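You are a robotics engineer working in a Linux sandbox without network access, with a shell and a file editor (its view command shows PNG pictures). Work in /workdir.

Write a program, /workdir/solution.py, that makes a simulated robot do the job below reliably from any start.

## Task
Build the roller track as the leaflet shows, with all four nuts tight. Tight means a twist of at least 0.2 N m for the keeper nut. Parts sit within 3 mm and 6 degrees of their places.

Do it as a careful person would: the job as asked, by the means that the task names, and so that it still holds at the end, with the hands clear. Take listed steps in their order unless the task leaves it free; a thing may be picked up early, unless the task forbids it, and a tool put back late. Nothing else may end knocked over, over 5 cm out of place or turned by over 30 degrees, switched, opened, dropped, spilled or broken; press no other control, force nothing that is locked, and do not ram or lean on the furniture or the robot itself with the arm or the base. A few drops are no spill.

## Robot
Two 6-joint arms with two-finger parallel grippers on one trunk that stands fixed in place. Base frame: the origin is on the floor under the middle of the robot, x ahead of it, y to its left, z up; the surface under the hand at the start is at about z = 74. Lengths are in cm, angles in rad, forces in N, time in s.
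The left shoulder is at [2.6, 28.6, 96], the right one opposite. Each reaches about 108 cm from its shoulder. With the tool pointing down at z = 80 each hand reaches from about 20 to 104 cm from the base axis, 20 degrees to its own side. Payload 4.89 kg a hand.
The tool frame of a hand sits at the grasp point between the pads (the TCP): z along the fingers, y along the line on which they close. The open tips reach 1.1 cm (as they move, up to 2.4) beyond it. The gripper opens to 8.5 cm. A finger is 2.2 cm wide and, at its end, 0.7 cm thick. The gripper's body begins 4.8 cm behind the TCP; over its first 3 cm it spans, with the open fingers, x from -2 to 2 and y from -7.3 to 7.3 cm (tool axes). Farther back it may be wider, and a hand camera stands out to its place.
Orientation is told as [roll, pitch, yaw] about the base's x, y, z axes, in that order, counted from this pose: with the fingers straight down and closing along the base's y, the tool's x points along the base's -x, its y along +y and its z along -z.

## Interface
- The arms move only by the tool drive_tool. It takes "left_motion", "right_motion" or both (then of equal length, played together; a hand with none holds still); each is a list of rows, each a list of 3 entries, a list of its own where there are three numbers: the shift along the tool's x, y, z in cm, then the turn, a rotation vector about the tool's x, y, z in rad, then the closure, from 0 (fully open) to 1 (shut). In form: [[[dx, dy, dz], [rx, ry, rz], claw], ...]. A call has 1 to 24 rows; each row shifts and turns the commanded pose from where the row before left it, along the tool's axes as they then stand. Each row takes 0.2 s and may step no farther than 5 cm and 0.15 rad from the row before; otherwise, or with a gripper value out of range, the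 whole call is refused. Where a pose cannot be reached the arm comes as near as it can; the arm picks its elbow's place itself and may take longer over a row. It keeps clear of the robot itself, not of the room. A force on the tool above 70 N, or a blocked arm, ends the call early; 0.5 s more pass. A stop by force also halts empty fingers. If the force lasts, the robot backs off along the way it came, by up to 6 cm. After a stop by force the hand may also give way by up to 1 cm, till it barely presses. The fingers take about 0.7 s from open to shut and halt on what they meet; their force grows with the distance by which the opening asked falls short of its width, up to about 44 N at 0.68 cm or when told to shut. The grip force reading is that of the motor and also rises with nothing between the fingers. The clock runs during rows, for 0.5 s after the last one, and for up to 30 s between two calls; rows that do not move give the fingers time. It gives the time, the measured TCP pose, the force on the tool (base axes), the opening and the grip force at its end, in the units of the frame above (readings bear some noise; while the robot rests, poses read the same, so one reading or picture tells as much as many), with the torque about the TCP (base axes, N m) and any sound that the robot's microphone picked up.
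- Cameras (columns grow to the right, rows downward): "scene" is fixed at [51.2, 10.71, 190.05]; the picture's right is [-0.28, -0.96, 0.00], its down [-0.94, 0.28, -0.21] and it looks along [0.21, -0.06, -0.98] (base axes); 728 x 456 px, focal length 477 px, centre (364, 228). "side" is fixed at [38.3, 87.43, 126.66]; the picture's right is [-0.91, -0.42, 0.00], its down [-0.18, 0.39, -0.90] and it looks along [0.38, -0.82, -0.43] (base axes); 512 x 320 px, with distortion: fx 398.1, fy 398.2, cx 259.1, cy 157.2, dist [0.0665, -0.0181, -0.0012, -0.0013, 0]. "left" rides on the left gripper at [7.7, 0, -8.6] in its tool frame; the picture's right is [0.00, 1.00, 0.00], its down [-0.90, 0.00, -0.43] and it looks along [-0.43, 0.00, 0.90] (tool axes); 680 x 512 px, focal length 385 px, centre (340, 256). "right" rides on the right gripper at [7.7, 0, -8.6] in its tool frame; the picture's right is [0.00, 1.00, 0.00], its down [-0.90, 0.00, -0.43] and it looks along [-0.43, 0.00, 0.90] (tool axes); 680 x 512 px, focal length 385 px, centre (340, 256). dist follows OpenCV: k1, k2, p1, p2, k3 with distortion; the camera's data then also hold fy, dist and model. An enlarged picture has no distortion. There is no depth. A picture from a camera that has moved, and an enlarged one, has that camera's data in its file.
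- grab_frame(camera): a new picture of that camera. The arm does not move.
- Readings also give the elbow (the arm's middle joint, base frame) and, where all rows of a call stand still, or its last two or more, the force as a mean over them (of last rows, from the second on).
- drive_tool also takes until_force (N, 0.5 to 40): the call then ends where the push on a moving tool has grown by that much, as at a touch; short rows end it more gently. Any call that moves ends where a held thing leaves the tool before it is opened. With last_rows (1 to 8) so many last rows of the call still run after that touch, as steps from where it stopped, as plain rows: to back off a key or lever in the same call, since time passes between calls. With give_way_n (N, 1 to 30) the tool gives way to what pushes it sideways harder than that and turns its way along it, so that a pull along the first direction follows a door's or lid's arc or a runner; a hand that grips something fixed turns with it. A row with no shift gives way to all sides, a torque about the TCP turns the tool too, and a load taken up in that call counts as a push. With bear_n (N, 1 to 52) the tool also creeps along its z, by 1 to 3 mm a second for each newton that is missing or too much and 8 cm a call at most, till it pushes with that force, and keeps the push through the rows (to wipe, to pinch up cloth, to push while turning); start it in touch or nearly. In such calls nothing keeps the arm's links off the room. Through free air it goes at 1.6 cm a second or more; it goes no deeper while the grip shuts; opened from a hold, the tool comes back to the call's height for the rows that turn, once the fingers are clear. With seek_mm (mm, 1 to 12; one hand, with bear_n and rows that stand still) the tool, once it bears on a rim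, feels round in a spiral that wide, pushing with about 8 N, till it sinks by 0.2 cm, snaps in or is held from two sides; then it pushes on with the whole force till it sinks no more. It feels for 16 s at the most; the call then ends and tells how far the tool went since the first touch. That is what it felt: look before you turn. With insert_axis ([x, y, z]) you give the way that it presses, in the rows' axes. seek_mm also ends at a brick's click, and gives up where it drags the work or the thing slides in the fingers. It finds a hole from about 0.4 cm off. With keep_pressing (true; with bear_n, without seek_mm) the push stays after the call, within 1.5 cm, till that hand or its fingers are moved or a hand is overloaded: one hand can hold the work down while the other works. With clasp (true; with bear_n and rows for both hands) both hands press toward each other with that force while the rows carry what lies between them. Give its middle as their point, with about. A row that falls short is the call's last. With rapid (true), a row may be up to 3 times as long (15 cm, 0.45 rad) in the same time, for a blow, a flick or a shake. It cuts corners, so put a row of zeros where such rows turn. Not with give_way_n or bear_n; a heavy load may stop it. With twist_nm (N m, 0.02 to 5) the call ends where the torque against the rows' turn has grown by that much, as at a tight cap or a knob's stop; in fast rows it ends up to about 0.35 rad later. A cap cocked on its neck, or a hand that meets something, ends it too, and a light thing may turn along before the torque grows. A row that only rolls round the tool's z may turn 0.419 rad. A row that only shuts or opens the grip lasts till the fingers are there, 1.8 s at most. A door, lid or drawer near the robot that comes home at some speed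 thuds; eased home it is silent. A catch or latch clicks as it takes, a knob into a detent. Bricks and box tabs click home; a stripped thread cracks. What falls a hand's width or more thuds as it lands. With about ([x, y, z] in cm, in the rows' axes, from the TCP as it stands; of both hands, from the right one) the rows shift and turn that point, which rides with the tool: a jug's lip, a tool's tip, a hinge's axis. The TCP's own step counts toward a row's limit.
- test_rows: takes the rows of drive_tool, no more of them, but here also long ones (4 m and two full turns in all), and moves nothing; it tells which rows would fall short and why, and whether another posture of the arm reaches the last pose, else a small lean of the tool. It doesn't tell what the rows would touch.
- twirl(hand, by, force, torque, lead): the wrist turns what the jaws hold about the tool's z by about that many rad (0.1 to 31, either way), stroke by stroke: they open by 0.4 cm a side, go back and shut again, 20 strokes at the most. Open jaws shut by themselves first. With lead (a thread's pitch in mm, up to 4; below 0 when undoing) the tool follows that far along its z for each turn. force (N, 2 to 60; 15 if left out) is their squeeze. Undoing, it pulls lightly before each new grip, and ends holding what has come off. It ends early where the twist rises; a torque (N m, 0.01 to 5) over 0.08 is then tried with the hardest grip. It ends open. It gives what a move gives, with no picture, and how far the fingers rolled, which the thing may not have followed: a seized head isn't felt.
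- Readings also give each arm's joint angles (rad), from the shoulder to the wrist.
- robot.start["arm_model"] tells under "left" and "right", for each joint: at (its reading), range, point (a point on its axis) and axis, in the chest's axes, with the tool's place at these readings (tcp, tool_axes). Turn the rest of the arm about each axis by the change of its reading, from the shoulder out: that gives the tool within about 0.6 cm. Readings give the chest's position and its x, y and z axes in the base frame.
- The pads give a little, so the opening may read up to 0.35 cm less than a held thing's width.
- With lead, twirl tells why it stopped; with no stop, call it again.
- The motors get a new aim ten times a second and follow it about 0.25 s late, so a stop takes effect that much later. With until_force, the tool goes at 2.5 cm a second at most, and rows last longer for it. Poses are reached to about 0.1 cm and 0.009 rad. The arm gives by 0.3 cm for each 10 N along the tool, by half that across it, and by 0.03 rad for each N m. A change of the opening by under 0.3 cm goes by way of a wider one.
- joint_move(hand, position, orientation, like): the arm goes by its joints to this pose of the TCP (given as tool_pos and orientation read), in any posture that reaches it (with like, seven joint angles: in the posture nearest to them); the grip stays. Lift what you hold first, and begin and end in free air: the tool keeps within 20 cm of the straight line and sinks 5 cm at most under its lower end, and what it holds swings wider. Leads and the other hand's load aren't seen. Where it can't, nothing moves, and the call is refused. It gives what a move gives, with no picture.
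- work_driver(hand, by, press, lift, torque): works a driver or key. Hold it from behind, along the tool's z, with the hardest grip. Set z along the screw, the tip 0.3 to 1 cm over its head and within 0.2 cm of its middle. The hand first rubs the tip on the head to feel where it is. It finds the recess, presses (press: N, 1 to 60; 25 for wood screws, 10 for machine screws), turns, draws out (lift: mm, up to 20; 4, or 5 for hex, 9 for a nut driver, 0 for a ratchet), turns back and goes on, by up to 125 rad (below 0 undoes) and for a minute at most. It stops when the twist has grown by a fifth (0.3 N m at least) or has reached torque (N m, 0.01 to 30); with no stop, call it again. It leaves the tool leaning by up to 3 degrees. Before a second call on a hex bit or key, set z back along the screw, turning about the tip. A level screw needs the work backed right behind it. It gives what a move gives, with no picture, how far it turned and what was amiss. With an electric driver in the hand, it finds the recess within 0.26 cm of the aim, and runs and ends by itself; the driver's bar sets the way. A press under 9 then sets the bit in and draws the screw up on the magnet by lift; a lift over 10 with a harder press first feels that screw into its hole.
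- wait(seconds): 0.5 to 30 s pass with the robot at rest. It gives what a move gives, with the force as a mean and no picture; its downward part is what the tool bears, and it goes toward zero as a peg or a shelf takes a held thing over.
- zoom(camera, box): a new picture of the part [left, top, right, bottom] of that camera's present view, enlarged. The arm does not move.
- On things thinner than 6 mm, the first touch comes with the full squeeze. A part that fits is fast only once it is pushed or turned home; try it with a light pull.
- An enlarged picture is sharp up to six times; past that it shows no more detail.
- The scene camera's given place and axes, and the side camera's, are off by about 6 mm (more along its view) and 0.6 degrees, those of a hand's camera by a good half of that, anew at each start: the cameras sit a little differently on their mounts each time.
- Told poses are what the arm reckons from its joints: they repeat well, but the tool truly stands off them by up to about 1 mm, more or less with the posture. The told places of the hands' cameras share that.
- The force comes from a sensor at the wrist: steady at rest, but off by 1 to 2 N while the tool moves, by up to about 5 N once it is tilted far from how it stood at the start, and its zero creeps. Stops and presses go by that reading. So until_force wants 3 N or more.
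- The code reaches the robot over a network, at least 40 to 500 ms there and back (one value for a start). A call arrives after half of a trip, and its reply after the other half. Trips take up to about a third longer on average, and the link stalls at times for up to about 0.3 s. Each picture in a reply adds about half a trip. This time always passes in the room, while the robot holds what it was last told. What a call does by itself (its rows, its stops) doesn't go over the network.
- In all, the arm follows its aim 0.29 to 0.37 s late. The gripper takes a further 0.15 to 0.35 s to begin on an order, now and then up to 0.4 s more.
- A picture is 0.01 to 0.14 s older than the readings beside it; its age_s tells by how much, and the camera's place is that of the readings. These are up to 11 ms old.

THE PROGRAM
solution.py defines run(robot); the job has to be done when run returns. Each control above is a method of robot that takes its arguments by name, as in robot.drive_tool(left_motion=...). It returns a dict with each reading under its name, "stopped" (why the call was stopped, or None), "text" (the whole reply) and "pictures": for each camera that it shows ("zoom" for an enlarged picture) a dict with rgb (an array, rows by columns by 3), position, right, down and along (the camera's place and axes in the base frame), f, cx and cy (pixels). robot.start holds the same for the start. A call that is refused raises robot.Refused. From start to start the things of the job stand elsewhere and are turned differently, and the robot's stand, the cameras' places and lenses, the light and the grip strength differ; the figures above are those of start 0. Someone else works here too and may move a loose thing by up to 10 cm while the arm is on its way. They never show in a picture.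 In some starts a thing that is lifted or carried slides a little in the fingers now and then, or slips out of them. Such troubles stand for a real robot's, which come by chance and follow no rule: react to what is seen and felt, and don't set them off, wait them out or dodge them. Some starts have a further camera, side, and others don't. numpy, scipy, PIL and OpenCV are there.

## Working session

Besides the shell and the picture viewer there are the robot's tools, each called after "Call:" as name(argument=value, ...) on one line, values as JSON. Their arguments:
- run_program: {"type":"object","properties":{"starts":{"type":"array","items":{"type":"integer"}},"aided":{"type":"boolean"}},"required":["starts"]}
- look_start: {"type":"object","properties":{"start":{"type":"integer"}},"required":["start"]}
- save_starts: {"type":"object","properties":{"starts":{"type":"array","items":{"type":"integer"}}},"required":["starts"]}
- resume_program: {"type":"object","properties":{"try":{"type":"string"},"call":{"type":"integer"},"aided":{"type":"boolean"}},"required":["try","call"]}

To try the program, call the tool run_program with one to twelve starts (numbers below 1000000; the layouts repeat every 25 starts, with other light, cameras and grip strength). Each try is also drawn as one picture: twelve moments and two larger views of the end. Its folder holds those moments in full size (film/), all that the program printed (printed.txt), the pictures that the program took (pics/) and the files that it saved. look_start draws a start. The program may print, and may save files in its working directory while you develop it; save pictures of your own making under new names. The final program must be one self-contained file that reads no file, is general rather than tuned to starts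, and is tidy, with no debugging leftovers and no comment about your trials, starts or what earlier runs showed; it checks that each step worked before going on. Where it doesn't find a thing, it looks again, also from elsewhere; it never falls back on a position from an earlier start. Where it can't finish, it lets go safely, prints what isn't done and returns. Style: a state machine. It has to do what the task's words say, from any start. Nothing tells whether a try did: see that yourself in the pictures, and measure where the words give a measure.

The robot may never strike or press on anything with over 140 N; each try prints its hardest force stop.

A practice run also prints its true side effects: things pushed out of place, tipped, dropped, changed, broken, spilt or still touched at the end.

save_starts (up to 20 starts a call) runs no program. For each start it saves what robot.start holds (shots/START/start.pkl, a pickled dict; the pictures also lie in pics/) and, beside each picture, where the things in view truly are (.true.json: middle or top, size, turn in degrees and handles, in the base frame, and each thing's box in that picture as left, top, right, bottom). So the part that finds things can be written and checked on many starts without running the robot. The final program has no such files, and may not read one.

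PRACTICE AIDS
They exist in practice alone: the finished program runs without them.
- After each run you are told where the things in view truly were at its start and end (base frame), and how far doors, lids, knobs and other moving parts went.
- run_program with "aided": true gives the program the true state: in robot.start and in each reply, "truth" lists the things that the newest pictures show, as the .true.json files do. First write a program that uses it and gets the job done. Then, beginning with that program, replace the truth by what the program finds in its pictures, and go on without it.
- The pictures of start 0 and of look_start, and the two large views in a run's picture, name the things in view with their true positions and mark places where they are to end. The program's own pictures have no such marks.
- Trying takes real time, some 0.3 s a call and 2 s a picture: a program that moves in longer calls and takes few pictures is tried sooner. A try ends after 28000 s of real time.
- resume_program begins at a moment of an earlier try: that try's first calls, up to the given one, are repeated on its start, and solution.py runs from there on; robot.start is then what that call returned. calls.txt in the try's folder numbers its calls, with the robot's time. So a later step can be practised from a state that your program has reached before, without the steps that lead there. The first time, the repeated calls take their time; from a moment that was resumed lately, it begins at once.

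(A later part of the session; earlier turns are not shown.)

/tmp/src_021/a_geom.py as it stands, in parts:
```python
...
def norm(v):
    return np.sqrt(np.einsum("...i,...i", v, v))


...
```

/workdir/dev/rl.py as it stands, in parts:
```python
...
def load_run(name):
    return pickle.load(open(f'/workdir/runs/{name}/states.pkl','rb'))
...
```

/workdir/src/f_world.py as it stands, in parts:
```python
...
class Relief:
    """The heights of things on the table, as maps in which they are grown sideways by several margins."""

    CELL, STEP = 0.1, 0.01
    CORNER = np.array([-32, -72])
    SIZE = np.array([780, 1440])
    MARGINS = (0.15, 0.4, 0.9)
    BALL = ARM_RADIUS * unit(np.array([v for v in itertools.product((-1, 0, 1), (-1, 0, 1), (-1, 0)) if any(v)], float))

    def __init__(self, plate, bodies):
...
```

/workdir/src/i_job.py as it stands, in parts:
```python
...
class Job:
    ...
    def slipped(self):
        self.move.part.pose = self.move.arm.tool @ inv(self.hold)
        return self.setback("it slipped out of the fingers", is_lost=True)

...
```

Call:
run_program(starts=[188,189,190,191,192,193,194,195,196,179], aided=true)

```text
start 188: the program ran to its end; ended at 513 s after 286 calls; force stops 0; side effects: none; picture: runs/022_start188/film.png
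truly, at the start (base frame, cm): bearing block middle [40.8, -76.2, 75.1], turned 171.0 degrees; bearing block middle [65.5, -84.4, 75.1], turned 174.0 degrees; bearing block middle [35.0, -61.8, 75.1], turned 117.0 degrees; bearing block middle [58.6, -80.2, 75.1], turned -95.0 degrees; bearing block middle [38.7, -54.0, 75.1], turned 138.0 degrees; bearing block middle [14.8, -81.9, 75.1], turned 119.0 degrees; track roller middle [69.7, -35.1, 75.9], turned 133.0 degrees; track roller middle [100.6, -35.0, 75.9], turned -125.0 degrees; track roller middle [81.2, -14.0, 75.9], turned 13.0 degrees; keeper bar middle [60.2, -32.0, 74.5], turned 37.0 degrees; guide roller middle [90.2, -44.2, 76.0], turned 135.0 degrees; keeper bar middle [51.1, -50.5, 74.5], turned -132.0 degrees; guide roller middle [98.8, -20.3, 76.0], turned 140.0 degrees; length stop middle [22.5, -73.2, 77.7], turned 119.0 degrees; keeper nut middle [28.5, -59.9, 74.8], turned -5.0 degrees; keeper nut middle [31.1, -85.2, 74.8], turned 34.0 degrees
truly, at the end (base frame, cm): bearing block middle [53.9, -57.3, 77.9], turned -135.0 degrees; bearing block middle [73.5, -55.8, 77.9], turned -135.0 degrees; bearing block middle [68.2, -61.0, 77.9], turned -135.0 degrees; bearing block middle [64.5, -46.7, 77.9], turned -135.0 degrees; bearing block middle [59.1, -52.0, 77.9], turned 45.0 degrees; bearing block middle [62.9, -66.4, 77.9], turned -135.0 degrees; track roller middle [58.4, -61.8, 78.4], turned 45.0 degrees; track roller middle [69.1, -51.3, 78.4], turned -135.0 degrees; track roller middle [63.7, -56.6, 78.4], turned 45.0 degrees; keeper bar middle [59.2, -52.0, 79.5], turned 45.0 degrees; guide roller middle [90.2, -44.2, 76.0], turned 135.0 degrees; keeper bar middle [68.2,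 -61.1, 79.5], turned -135.0 degrees; guide roller middle [98.8, -20.3, 76.0], turned 140.0 degrees; length stop middle [22.5, -73.2, 77.7], turned 119.0 degrees; keeper nut middle [28.5, -59.9, 74.8], turned -5.0 degrees; keeper nut middle [31.1, -85.2, 74.8], turned 34.0 degrees
156 bearing block: the fingers missed it | slips 3
clock 512.5 calls 286 placed 11

start 189: the program ran to its end; ended at 766 s after 360 calls; force stops 0; side effects: none; picture: runs/022_start189/film.png
truly, at the start (base frame, cm): bearing block middle [78.3, -40.7, 75.1], turned 133.0 degrees; bearing block middle [83.2, -49.9, 75.1], turned 157.0 degrees; bearing block middle [79.1, -45.4, 75.1], turned -148.0 degrees; bearing block middle [85.6, -36.0, 75.1], turned -110.0 degrees; bearing block middle [62.6, -33.3, 75.1], turned 154.0 degrees; bearing block middle [64.4, -41.6, 75.1], turned -14.0 degrees; track roller middle [64.6, 11.7, 75.9], turned -8.0 degrees; track roller middle [86.5, 22.9, 76.7], turned -90.0 degrees; track roller middle [77.2, 15.7, 75.9], turned -110.0 degrees; keeper bar middle [73.4, 0.5, 74.5], turned -92.0 degrees; guide roller middle [64.8, 24.4, 76.0], turned -169.0 degrees; keeper bar middle [65.2, -14.0, 74.5], turned 86.0 degrees; guide roller middle [82.1, 38.2, 76.0], turned -162.0 degrees; length stop middle [75.9, -34.0, 77.7], turned 114.0 degrees; keeper nut middle [106.9, -31.9, 74.8], turned -115.0 degrees; keeper nut middle [98.7, -30.5, 74.8], turned 15.0 degrees
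truly, at the end (base frame, cm): bearing block middle [91.4, -17.5, 77.9], turned 90.0 degrees; bearing block middle [78.6, -10.0, 77.9], turned 90.0 degrees; bearing block middle [91.4, -10.0, 77.9], turned -90.0 degrees; bearing block middle [91.4, -2.5, 77.9], turned -91.0 degrees; bearing block middle [78.6, -2.5, 77.9], turned 90.0 degrees; bearing block middle [78.6, -17.5, 77.9], turned -91.0 degrees; track roller middle [85.0, -17.5, 78.4], turned -90.0 degrees; track roller middle [85.0, -2.5, 78.4], turned -90.0 degrees; track roller middle [85.1, -10.0, 78.4], turned -90.0 degrees; keeper bar middle [91.5, -10.0, 79.5], turned 90.0 degrees; guide roller middle [64.8, 24.4, 76.0], turned -169.0 degrees; keeper bar middle [78.6, -10.0, 79.5], turned -90.0 degrees; guide roller middle [82.1, 38.2, 76.0], turned -162.0 degrees; length stop middle [75.9, -34.0, 77.7], turned 114.0 degrees; keeper nut middle [106.9, -31.9, 74.8], turned -115.0 degrees; keeper nut middle [98.7, -30.5, 74.8], turned 15.0 degrees
 | slips 6
clock 765.6 calls 360 placed 11

start 190: the program ran to its end; ended at 1115 s after 472 calls; force stops 0; side effects: none; picture: runs/022_start190/film.png
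truly, at the start (base frame, cm): bearing block middle [88.5, -42.0, 75.1], turned -122.0 degrees; bearing block middle [68.7, -20.7, 75.1], turned -89.0 degrees; bearing block middle [82.5, -35.5, 75.1], turned 96.0 degrees; bearing block middle [69.8, -33.5, 75.1], turned -81.0 degrees; bearing block middle [73.3, -20.2, 75.1], turned -3.0 degrees; bearing block middle [72.3, -49.7, 75.1], turned 127.0 degrees; track roller middle [86.5, 25.4, 76.7], turned -90.0 degrees; track roller middle [86.5, 32.9, 76.7], turned -90.0 degrees; track roller middle [76.8, 45.3, 75.9], turned -54.0 degrees; keeper bar middle [66.8, 0.3, 74.5], turned -93.0 degrees; guide roller middle [96.4, 17.9, 76.0], turned 120.0 degrees; keeper bar middle [72.6, -2.2, 74.5], turned -89.0 degrees; guide roller middle [72.4, 18.8, 76.0], turned 32.0 degrees; length stop middle [75.7, -31.7, 77.7], turned 178.0 degrees; keeper nut middle [97.7, -4.7, 74.8], turned 36.0 degrees; keeper nut middle [61.5, -8.1, 74.8], turned -109.0 degrees
truly, at the end (base frame, cm): bearing block middle [78.6, 7.5, 77.9], turned -90.0 degrees; bearing block middle [91.4, 0.0, 77.9], turned -90.0 degrees; bearing block middle [91.4, -7.5, 77.9], turned 90.0 degrees; bearing block middle [78.6, 0.0, 77.9], turned -90.0 degrees; bearing block middle [91.4, 7.5, 77.9], turned 91.0 degrees; bearing block middle [78.6, -7.5, 77.9], turned 90.0 degrees; track roller middle [85.0, -0.1, 78.4], turned -90.0 degrees; track roller middle [85.0, -7.6, 78.4], turned -90.0 degrees; track roller middle [85.1, 7.5, 78.4], turned -90.0 degrees; keeper bar middle [78.6, 0.0, 79.5], turned 90.0 degrees; guide roller middle [96.4, 17.9, 76.0], turned 120.0 degrees; keeper bar middle [91.4, 0.1, 79.5], turned -90.0 degrees;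 guide roller middle [72.4, 18.8, 76.0], turned 32.0 degrees; length stop middle [75.7, -31.7, 77.7], turned 178.0 degrees; keeper nut middle [64.0, 21.0, 74.8], turned 67.0 degrees; keeper nut middle [61.5, -8.1, 74.8], turned -109.0 degrees
192 keeper bar: something is in the fingers' way | slips 8
clock 1114.7 calls 472 placed 11

start 191: the program ran to its end; ended at 685 s after 337 calls; force stops 0; side effects: none; picture: runs/022_start191/film.png
truly, at the start (base frame, cm): bearing block middle [107.4, -34.4, 75.1], turned -60.0 degrees; bearing block middle [87.9, -24.8, 75.1], turned 103.0 degrees; bearing block middle [65.6, -36.1, 75.1], turned 124.0 degrees; bearing block middle [104.6, -25.8, 75.1], turned -148.0 degrees; bearing block middle [74.3, -33.3, 75.1], turned -6.0 degrees; bearing block middle [96.5, -4.0, 75.1], turned 11.0 degrees; track roller middle [75.3, 18.7, 75.9], turned 179.0 degrees; track roller middle [86.9, 49.8, 75.9], turned -124.0 degrees; track roller middle [86.5, 40.4, 76.7], turned -90.0 degrees; keeper bar middle [63.4, 6.4, 74.5], turned -92.0 degrees; guide roller middle [66.2, 30.1, 76.0], turned 164.0 degrees; keeper bar middle [72.1, 1.8, 74.5], turned -88.0 degrees; guide roller middle [69.2, 37.5, 76.0], turned -47.0 degrees; length stop middle [96.8, -13.3, 77.7], turned 12.0 degrees; keeper nut middle [87.1, -31.7, 74.8], turned 64.0 degrees; keeper nut middle [90.0, -47.0, 74.8], turned 101.0 degrees
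truly, at the end (base frame, cm): bearing block middle [78.6, -7.5, 77.9], turned -90.0 degrees; bearing block middle [91.4, 7.5, 77.9], turned 90.0 degrees; bearing block middle [91.4, 0.0, 77.9], turned 90.0 degrees; bearing block middle [78.6, 0.0, 77.9], turned -90.0 degrees; bearing block middle [91.4, -7.5, 77.9], turned -90.0 degrees; bearing block middle [78.6, 7.5, 77.9], turned 90.0 degrees; track roller middle [85.0, -7.5, 78.4], turned 90.0 degrees; track roller middle [85.1, 7.5, 78.4], turned -90.0 degrees; track roller middle [85.0, 0.0, 78.4], turned -90.0 degrees; keeper bar middle [78.6, -0.1, 79.5], turned 90.0 degrees; guide roller middle [66.2, 30.1, 76.0], turned 164.0 degrees; keeper bar middle [91.4, 0.1, 79.5], turned -90.0 degrees; guide roller middle [69.2, 37.5, 76.0], turned -47.0 degrees; length stop middle [96.8, -13.3, 77.7], turned 12.0 degrees; keeper nut middle [87.1, -31.7, 74.8], turned 64.0 degrees; keeper nut middle [90.0, -47.0, 74.8], turned 101.0 degrees
 | slips 5
clock 684.5 calls 337 placed 11

start 192: the program ran to its end; ended at 813 s after 380 calls; force stops 0; side effects: none; picture: runs/022_start192/film.png
truly, at the start (base frame, cm): bearing block middle [75.0, -15.2, 75.1], turned -126.0 degrees; bearing block middle [74.2, -40.9, 75.1], turned 27.0 degrees; bearing block middle [79.5, -41.9, 75.1], turned -149.0 degrees; bearing block middle [74.8, -2.1, 75.1], turned -174.0 degrees; bearing block middle [76.8, -60.9, 75.1], turned 94.0 degrees; bearing block middle [66.9, -46.8, 75.1], turned -56.0 degrees; track roller middle [84.9, -6.4, 76.9], turned -20.0 degrees; track roller middle [72.1, 29.2, 75.9], turned 0.0 degrees; track roller middle [94.2, 40.3, 75.9], turned 77.0 degrees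; keeper bar middle [65.5, -10.0, 74.5], turned -90.0 degrees; guide roller middle [76.3, 16.7, 76.0], turned 78.0 degrees; keeper bar middle [70.6, -20.1, 74.5], turned -92.0 degrees; guide roller middle [97.2, 10.8, 76.0], turned 99.0 degrees; length stop middle [99.3, -32.4, 77.7], turned 156.0 degrees; keeper nut middle [61.0, -6.2, 74.8], turned -172.0 degrees; keeper nut middle [78.8, -52.2, 74.8], turned -37.0 degrees
truly, at the end (base frame, cm): bearing block middle [78.6, -10.0, 77.9], turned -90.0 degrees; bearing block middle [91.4, -10.0, 77.9], turned 90.0 degrees; bearing block middle [91.4, -2.5, 77.9], turned -91.0 degrees; bearing block middle [78.6, -17.5, 77.9], turned -90.0 degrees; bearing block middle [78.6, -2.5, 77.9], turned 90.0 degrees; bearing block middle [91.4, -17.5, 77.9], turned -90.0 degrees; track roller middle [85.0, -17.4, 78.4], turned -90.0 degrees; track roller middle [85.0, -2.5, 78.4], turned -90.0 degrees; track roller middle [84.9, -10.0, 78.4], turned 90.0 degrees; keeper bar middle [91.5, -10.0, 79.5], turned -90.0 degrees; guide roller middle [76.3, 16.7, 76.0], turned 78.0 degrees; keeper bar middle [78.6, -10.0, 79.5], turned -90.0 degrees; guide roller middle [97.2, 10.8, 76.0], turned 99.0 degrees; length stop middle [99.3, -32.4, 77.7], turned 156.0 degrees; keeper nut middle [61.0, -6.2, 74.8], turned -172.0 degrees; keeper nut middle [78.8, -52.2, 74.8], turned -37.0 degrees
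666 keeper bar: something is in the fingers' way | slips 6
clock 812.3 calls 380 placed 11

start 193: the program ran to its end; ended at 1304 s after 578 calls; force stops 0; side effects: none; picture: runs/022_start193/film.png
truly, at the start (base frame, cm): bearing block middle [96.1, 8.2, 75.1], turned 138.0 degrees; bearing block middle [84.1, -34.2, 75.1], turned -75.0 degrees; bearing block middle [70.3, -14.0, 75.1], turned 11.0 degrees; bearing block middle [90.9, -32.9, 75.1], turned -176.0 degrees; bearing block middle [67.5, -26.4, 75.1], turned -105.0 degrees; bearing block middle [99.6, -47.4, 75.1], turned 167.0 degrees; track roller middle [84.6, 15.8, 76.9], turned -168.0 degrees; track roller middle [77.2, 50.0, 75.9], turned 107.0 degrees; track roller middle [96.9, 25.4, 75.9], turned -169.0 degrees; keeper bar middle [64.9, 3.3, 74.5], turned -79.0 degrees; guide roller middle [71.6, 22.4, 76.0], turned 24.0 degrees; keeper bar middle [72.2, 4.0, 74.5], turned -93.0 degrees; guide roller middle [72.7, 30.0, 76.0], turned 62.0 degrees; length stop middle [100.3, -24.1, 77.7], turned -170.0 degrees; keeper nut middle [77.5, -50.4, 74.8], turned 91.0 degrees; keeper nut middle [72.6, -21.8, 74.8], turned -69.0 degrees
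truly, at the end (base frame, cm): bearing block middle [91.4, 0.0, 77.9], turned 90.0 degrees; bearing block middle [91.4, -7.5, 77.9], turned -90.0 degrees; bearing block middle [91.4, 7.5, 77.9], turned 90.0 degrees; bearing block middle [78.6, -7.5, 77.9], turned -90.0 degrees; bearing block middle [78.6, 7.5, 77.9], turned -90.0 degrees; bearing block middle [78.6, 0.0, 77.9], turned -90.0 degrees; track roller middle [85.0, 7.5, 78.4], turned -90.0 degrees; track roller middle [85.0, -7.5, 78.4], turned 90.0 degrees; track roller middle [84.8, 0.0, 78.4], turned -90.0 degrees; keeper bar middle [78.6, 0.0, 79.5], turned -90.0 degrees; guide roller middle [71.6, 22.4, 76.0], turned 24.0 degrees; keeper bar middle [91.4, 0.0, 79.5], turned 90.0 degrees; guide roller middle [72.7, 30.0, 76.0], turned 62.0 degrees; length stop middle [100.3, -24.1, 77.7], turned -170.0 degrees; keeper nut middle [77.5, -50.4, 74.8], turned 91.0 degrees; keeper nut middle [72.6, -21.8, 74.8], turned -69.0 degrees
 | slips 7
clock 1303.3 calls 578 placed 11

start 194: the program ran to its end; ended at 586 s after 284 calls; force stops 0; side effects: none; picture: runs/022_start194/film.png
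truly, at the start (base frame, cm): bearing block middle [97.7, -28.7, 75.1], turned 18.0 degrees; bearing block middle [86.2, -50.8, 75.1], turned 1.0 degrees; bearing block middle [66.5, -55.5, 75.1], turned 173.0 degrees; bearing block middle [103.3, -38.4, 75.1], turned -69.0 degrees; bearing block middle [86.9, -45.0, 75.1], turned -116.0 degrees; bearing block middle [65.4, -50.6, 75.1], turned -158.0 degrees; track roller middle [97.9, -0.2, 75.9], turned 23.0 degrees; track roller middle [81.3, 22.7, 76.6], turned 107.0 degrees; track roller middle [75.4, 39.0, 75.9], turned 100.0 degrees; keeper bar middle [64.2, -6.1, 74.5], turned -83.0 degrees; guide roller middle [75.6, 2.5, 76.0], turned 132.0 degrees; keeper bar middle [71.6, -14.9, 74.5], turned 96.0 degrees; guide roller middle [75.0, 12.3, 76.0], turned 76.0 degrees; length stop middle [67.9, -40.4, 77.7], turned 89.0 degrees; keeper nut middle [76.1, -39.5, 74.8], turned 136.0 degrees; keeper nut middle [68.0, -33.1, 74.8], turned -88.0 degrees
truly, at the end (base frame, cm): bearing block middle [78.6, -10.0, 77.9], turned 90.0 degrees; bearing block middle [91.4, -10.0, 77.9], turned 90.0 degrees; bearing block middle [91.4, -17.5, 77.9], turned -90.0 degrees; bearing block middle [78.6, -17.5, 77.9], turned -90.0 degrees; bearing block middle [91.4, -2.5, 77.9], turned -90.0 degrees; bearing block middle [78.6, -2.5, 77.9], turned -90.0 degrees; track roller middle [84.9, -2.6, 78.4], turned -90.0 degrees; track roller middle [84.9, -17.5, 78.4], turned 90.0 degrees; track roller middle [84.9, -10.0, 78.4], turned 90.0 degrees; keeper bar middle [78.6, -10.0, 79.5], turned -90.0 degrees; guide roller middle [75.6, 2.5, 76.0], turned 132.0 degrees; keeper bar middle [91.4, -9.9, 79.5], turned 90.0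 degrees; guide roller middle [75.0, 12.3, 76.0], turned 76.0 degrees; length stop middle [67.9, -40.4, 77.7], turned 89.0 degrees; keeper nut middle [76.1, -39.5, 74.8], turned 136.0 degrees; keeper nut middle [68.0, -33.1, 74.8], turned -88.0 degrees
 | slips 3
clock 585.6 calls 284 placed 11

start 195: the program ran to its end; ended at 3761 s after 1924 calls; force stops 0; side effects: none; picture: runs/022_start195/film.png
truly, at the start (base frame, cm): bearing block middle [71.3, -13.4, 75.1], turned -50.0 degrees; bearing block middle [80.1, -27.0, 75.1], turned -50.0 degrees; bearing block middle [88.1, -30.0, 75.1], turned 6.0 degrees; bearing block middle [95.9, -13.5, 75.1], turned -41.0 degrees; bearing block middle [65.3, -32.0, 75.1], turned -16.0 degrees; bearing block middle [92.8, -48.7, 75.1], turned 108.0 degrees; track roller middle [63.3, 13.2, 75.9], turned 178.0 degrees; track roller middle [97.6, 13.8, 75.9], turned 23.0 degrees; track roller middle [71.9, 36.0, 75.9], turned -81.0 degrees; keeper bar middle [66.5, -2.0, 74.5], turned -90.0 degrees; guide roller middle [98.2, 42.8, 76.0], turned 111.0 degrees; keeper bar middle [74.0, 3.9, 74.5], turned -91.0 degrees; guide roller middle [70.1, 22.0, 76.0], turned 123.0 degrees; length stop middle [83.8, -49.7, 77.7], turned 175.0 degrees; keeper nut middle [90.6, -21.8, 74.8], turned -112.0 degrees; keeper nut middle [101.5, -34.1, 74.8], turned 77.0 degrees
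truly, at the end (base frame, cm): bearing block middle [91.4, 0.0, 77.9], turned -90.0 degrees; bearing block middle [78.6, -7.5, 77.9], turned 90.0 degrees; bearing block middle [78.6, 7.5, 77.9], turned 92.0 degrees; bearing block middle [78.6, 0.0, 77.9], turned 91.0 degrees; bearing block middle [91.4, 7.5, 77.9], turned -90.0 degrees; bearing block middle [91.4, -7.5, 77.9], turned 90.0 degrees; track roller middle [85.7, 1.5, 79.2], turned 100.0 degrees; track roller middle [69.9, 8.9, 75.9], turned 180.0 degrees; track roller middle [84.8, 8.0, 79.0], turned -78.0 degrees; keeper bar middle [99.0, -2.5, 74.5], turned 111.0 degrees; guide roller middle [98.2, 42.8, 76.0], turned 111.0 degrees; keeper bar middle [88.9, -4.6, 76.1], turned -88.0 degrees; guide roller middle [70.1, 22.0, 76.0], turned 123.0 degrees; length stop middle [83.8, -49.7, 77.7], turned 175.0 degrees; keeper nut middle [90.6, -21.8, 74.8], turned -112.0 degrees; keeper nut middle [101.5, -34.1, 74.8], turned 77.0 degrees
Not done: 1 of the track rollers not in place.
Not done: 2 of the keeper bars not in place.
Not done: 4 of the keeper nuts not in place.
Not done: 2 of the guide rollers not in place.
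Not done: 1 of the length stops not in place.
506 keeper bar: the fingers missed it; 626 keeper bar: to be taken afresh; 785 keeper bar: it has been moved; 830 keeper bar: something is in the fingers' way; 960 track roller: no longer in its place; 1048 track roller: to be taken afresh; 1094 track roller: to be taken afresh; 1145 track roller: to be taken afresh; 1198 track  | slips 5
clock 3760.8 calls 1924 placed 8

start 196: the program ran to its end; ended at 769 s after 404 calls; force stops 0; side effects: none; picture: runs/022_start196/film.png
truly, at the start (base frame, cm): bearing block middle [65.5, -13.9, 75.1], turned 23.0 degrees; bearing block middle [89.6, -25.0, 75.1], turned 98.0 degrees; bearing block middle [74.1, -28.8, 75.1], turned -137.0 degrees; bearing block middle [82.1, -22.7, 75.1], turned -111.0 degrees; bearing block middle [79.9, -50.4, 75.1], turned 63.0 degrees; bearing block middle [92.1, -36.0, 75.1], turned 47.0 degrees; track roller middle [80.0, 25.5, 76.4], turned 92.0 degrees; track roller middle [70.1, 42.7, 75.9], turned 29.0 degrees; track roller middle [91.0, 49.4, 75.9], turned -51.0 degrees; keeper bar middle [63.7, 9.0, 74.5], turned 94.0 degrees; guide roller middle [105.4, 16.9, 76.0], turned 178.0 degrees; keeper bar middle [74.0, -6.5, 74.5], turned -92.0 degrees; guide roller middle [67.2, 30.4, 76.0], turned -174.0 degrees; length stop middle [76.2, -36.8, 77.7], turned 99.0 degrees; keeper nut middle [81.5, -42.9, 74.8], turned -66.0 degrees; keeper nut middle [95.3, -6.7, 74.8], turned -109.0 degrees
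truly, at the end (base frame, cm): bearing block middle [91.4, 7.5, 77.9], turned 89.0 degrees; bearing block middle [78.6, -7.5, 77.9], turned -90.0 degrees; bearing block middle [78.6, 7.5, 77.9], turned -90.0 degrees; bearing block middle [91.4, 0.0, 77.9], turned -90.0 degrees; bearing block middle [78.6, 0.0, 77.9], turned 90.0 degrees; bearing block middle [91.4, -7.5, 77.9], turned 90.0 degrees; track roller middle [85.0, 7.5, 78.4], turned 90.0 degrees; track roller middle [85.0, -0.1, 78.4], turned 90.0 degrees; track roller middle [85.1, -7.5, 78.4], turned -90.0 degrees; keeper bar middle [78.6, -0.1, 79.5], turned 90.0 degrees; guide roller middle [105.4, 16.9, 76.0], turned 178.0 degrees; keeper bar middle [91.4, 0.0, 79.5], turned -90.0 degrees; guide roller middle [67.2, 30.4, 76.0], turned -174.0 degrees; length stop middle [76.2, -36.8, 77.7], turned 99.0 degrees; keeper nut middle [81.5, -42.9, 74.8], turned -66.0 degrees; keeper nut middle [69.9, -9.0, 74.8], turned -98.0 degrees
 | slips 6
clock 768.5 calls 404 placed 11

start 179: the program ran to its end; ended at 120 s after 45 calls; force stops 0; side effects: none; picture: runs/022_start179/film.png
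truly, at the start (base frame, cm): bearing block middle [38.1, -62.6, 75.1], turned 23.0 degrees; bearing block middle [52.6, -83.6, 75.1], turned 28.0 degrees; bearing block middle [46.7, -79.1, 75.1], turned 26.0 degrees; bearing block middle [31.6, -82.4, 75.1], turned -15.0 degrees; bearing block middle [41.1, -67.9, 75.1], turned -34.0 degrees; bearing block middle [33.7, -74.6, 75.1], turned -92.0 degrees; track roller middle [93.9, -42.9, 75.9], turned 50.0 degrees; track roller middle [102.0, -33.5, 75.9], turned -68.0 degrees; track roller middle [84.5, -16.8, 75.9], turned -87.0 degrees; keeper bar middle [50.9, -43.4, 74.5], turned -132.0 degrees; guide roller middle [66.1, -29.4, 76.0], turned 99.0 degrees; keeper bar middle [57.5, -45.4, 74.5], turned -137.0 degrees; guide roller middle [70.8, -24.0, 76.0], turned -147.0 degrees; length stop middle [46.2, -65.1, 77.7], turned -100.0 degrees; keeper nut middle [38.8, -55.2, 74.8], turned -180.0 degrees; keeper nut middle [30.8, -70.4, 74.8], turned -154.0 degrees
truly, at the end (base frame, cm): bearing block middle [38.1, -62.6, 75.1], turned 23.0 degrees; bearing block middle [52.6, -83.6, 75.1], turned 28.0 degrees; bearing block middle [46.7, -79.1, 75.1], turned 26.0 degrees; bearing block middle [31.6, -82.4, 75.1], turned -15.0 degrees; bearing block middle [41.1, -67.9, 75.1], turned -34.0 degrees; bearing block middle [33.7, -74.6, 75.1], turned -92.0 degrees; track roller middle [93.9, -42.9, 75.9], turned 50.0 degrees; track roller middle [102.0, -33.5, 75.9], turned -68.0 degrees; track roller middle [84.5, -16.8, 75.9], turned -87.0 degrees; keeper bar middle [50.9, -43.4, 74.5], turned -132.0 degrees; guide roller middle [66.1, -29.4, 76.0], turned 99.0 degrees; keeper bar middle [57.8, -45.8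, 74.5], turned -136.0 degrees; guide roller middle [70.8, -24.0, 76.0], turned -147.0 degrees; length stop middle [46.2, -65.1, 77.7], turned -100.0 degrees; keeper nut middle [38.8, -55.2, 74.8], turned -180.0 degrees; keeper nut middle [30.8, -70.4, 74.8], turned -154.0 degrees
Traceback (most recent call last):
  File "solution.py", line 2429, in run
    state = state()
  File "solution.py", line 2454, in carry
    arm.take_in(self.robot.drive_tool(**{arm.side+'_motion':rows}),False)
                ~~~~~~~~~~~~~~~~~~~~~^^^^^^^^^^^^^^^^^^^^^^^^^^^^^
  File "solution.py", line 2340, in call
    r = fn(**k)
Refused: row 1 steps farther than a row can; nothing moved

 | slips 0
clock 119.8 calls 45 placed 0
```

```bash
cd /workdir; tail -22 runs/022_start179/trace.txt | head -9 | cut -c1-260; cd dev; cat > r1.py <<'EOF'
from rl import *
mx=[]
for name in sorted(f.split('/')[-2] for pat in sys.argv[1:] for f in glob.glob(f'/workdir/runs/{pat}/states.pkl')):
    run=load_run(name)
    for i,(nm,k,r) in enumerate(run['replies']):
        if nm!='drive_tool': continue
        rows=k.get('left_motion') or k.get('right_motion')
        d=np.array([(norm(np.array(a)),norm(np.array(b))) for a,b,c in rows])
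        mx.append((d[0,0],d[0,1],d[:,0].max(),d[:,1].max(),name,i,len(rows)))
print(len(mx))
for c in range(4): print([(round(m[c],3),m[4][-8:],m[5]) for m in sorted(mx,key=lambda m:-m[c])[:8]])
EOF
OPENBLAS_NUM_THREADS=1 timeout 300 python r1.py '020*' '021*' '022*'; grep '^\*\|DROP' ../runs/022_start195/trace.txt | cut -c3- | tr '\n' ';' | sed 's/bearing //g; s/keeper //g; s/track //g; s/it slipped out of the fingers/SLIP/g; s/ on the table//g; s/to be taken afresh/AFRESH/g' | cut -c1-2500
```

```text
[41] grip
  #42 drive_tool r rows 6 claw 0.52 {'until_force': 5.0} t=115.6 pos [54.61, -48.17, 76.47] F [0.2, 0.4, 0.0] M [-0.05, 0.01, 0.0] op 4.08  
    home_in [-0.036, 0.015, -0.018] -> [-0.036, 0.015, -0.018] [0.0019, 0.0009, 0.0023]
  #43 drive_tool r rows 1 claw 1.0 {} t=117.3 pos [54.59, -48.16, 76.47] F [0.4, -0.2, 0.2] M [0.14, -0.04, 0.01] op 2.19  
[43] carry
  #44 drive_tool r rows 10 claw 1.0 {} t=119.8 pos [48.91, -43.98, 81.31] F [0.8, 0.6, -0.2] M [-0.08, 0.08, 0.0] op 0.0 stopped in row 8 (right hand): the held thing left the tool; the commanded pose is now the measured one {'stopped in row 8 (right hand)': '
Traceback (most recent call last):
  File "solution.py", line 2429, in run
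    state = state()
9405
[(np.float64(4.254), 'start229', 38), (np.float64(4.239), 'start229', 31), (np.float64(4.22), 'start179', 38), (np.float64(4.205), 'start191', 155), (np.float64(4.201), 'start220', 244), (np.float64(4.201), 'start232', 208), (np.float64(4.2), 'start221', 0), (np.float64(4.199), 'start235', 3)]
[(np.float64(0.134), 'start195', 1755), (np.float64(0.134), 'start232', 176), (np.float64(0.133), 'start232', 274), (np.float64(0.133), 'start231', 319), (np.float64(0.133), 'start232', 255), (np.float64(0.133), 'start246', 340), (np.float64(0.133), 'start190', 270), (np.float64(0.133), 'start222', 177)]
[(np.float64(4.645), 'start190', 132), (np.float64(4.642), 'start190', 59), (np.float64(4.64), 'start188', 198), (np.float64(4.631), 'start192', 104), (np.float64(4.631), 'start223', 246), (np.float64(4.628), 'start222', 256), (np.float64(4.627), 'start229', 383), (np.float64(4.627), 'start191', 239)]
[(np.float64(0.141), 'start230', 329), (np.float64(0.139), 'start225', 162), (np.float64(0.138), 'start236', 461), (np.float64(0.138), 'start236', 539), (np.float64(0.135), 'start233', 366), (np.float64(0.135), 'start236', 448), (np.float64(0.135), 'start236', 205), (np.float64(0.135), 'start190', 193)]
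77 found 18 parts;  DROP bar [-4.0, -29.0, 11.0];126 bar: SLIP;232 block in place;260 block in place;291 block in place;317 block in place;347 block in place;380 block in place;422 roller in place;456 roller in place;489 roller set down;506 bar: the fingers missed it;553 roller in place;  DROP bar [6.0, -5.0, 13.0];584 bar: SLIP;626 bar: AFRESH;630 bar: SLIP;  DROP bar [3.0, 2.0, 13.0];679 bar: SLIP;785 bar: it has been moved;830 bar: something is in the fingers' way;  DROP bar [6.0, -5.0, 13.0];868 bar: SLIP;960 roller: no longer in its place;1002 roller dragged clear;1048 roller: AFRESH;1062 roller set down;1094 roller: AFRESH;1107 roller set down;1145 roller: AFRESH;1158 roller set down;1198 roller: AFRESH;1212 roller set down;1250 roller: AFRESH;1264 roller set down;1294 roller: AFRESH;1307 roller set down;1343 roller: AFRESH;1357 roller set down;1392 roller: AFRESH;1406 roller set down;1442 roller: AFRESH;1456 roller set down;1485 roller: AFRESH;1498 roller set down;1536 roller: AFRESH;1550 roller set down;1585 roller: AFRESH;1600 roller set down;1637 roller: AFRESH;1651 roller set down;1690 roller: AFRESH;1704 roller set down;1741 roller: AFRESH;1755 roller set down;1783 roller: AFRESH;1798 roller set down;1835 roller: AFRESH;1849 roller set down;1880 roller: AFRESH;1894 roller set down;1930 roller: AFRESH;1945 roller set down;1986 roller: AFRESH;2000 roller set down;2038 roller: AFRESH;2052 roller set down;2089 roller: AFRESH;2103 roller set down;2143 roller: AFRESH;2157 roller set down;2194 roller: AFRESH;2208 roller set down;2236 roller: AFRESH;2250 roller set down;2279 roller: AFRESH;2293 roller set down;2328 roller: AFRESH;2342 roller set down;2373 roller: AFRESH;2386 roller set down;2416 roller: AFRESH;2430 roller set down;2469 roller: AFRESH;2483 roller set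 down;2521 roller: AFRESH;2535 roller set down;2572 roller: AFRESH;2587 roller set down;2623 roller: AFRESH;2638 roller set down;2674 roller: AFRESH;2688 roller set down;2708 roller: AFRESH;2723 roller set down;2754 roller: AFRESH;2769 roller set down;2807 bar dragged clear;2884 bar: something is in the fingers' way;2979 bar: something is in the fingers' way;3084 bar: something is in the fingers' way;3185 bar: something is in the fingers' way;3302 roller: AFRESH;3317 roller set down;3350 roller: AFRESH;3365 roller set down;3396 roller: AFRESH;3411 roller set down;3442 roller: AFRESH;3456 roller set down;3488 roller: AFRESH;3503 roller set down;3540 roller: AFRESH;3554 roller set down;3584 ro
```

```bash
cd /workdir; ls; cat build.sh; wc -l src/*; diff -r src /tmp/src_021 && echo same; ls runs | tail -15
```

```text
build.sh
dev
pics
runs
shots
solution.py
src
start0
#!/bin/bash
# build.sh [final | extra python line...]
cd /workdir
if [ "$1" = final ]; then cat src/*.py > solution.py; else cat src/*.py dev/trace.py > solution.py; for l in "$@"; do echo "$l" >> solution.py; done; fi
python -c "import ast;ast.parse(open('solution.py').read())" && wc -l solution.py
   192 src/a_geom.py
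   220 src/b_models.py
   216 src/c_sight.py
   120 src/d_find.py
   145 src/e_arm.py
   247 src/f_world.py
   404 src/g_spot.py
   304 src/h_plan.py
   477 src/i_job.py
  2325 total
same
021_start235
021_start236
021_start237
021_start246
021_start254
022_start179
022_start188
022_start189
022_start190
022_start191
022_start192
022_start193
022_start194
022_start195
022_start196
```

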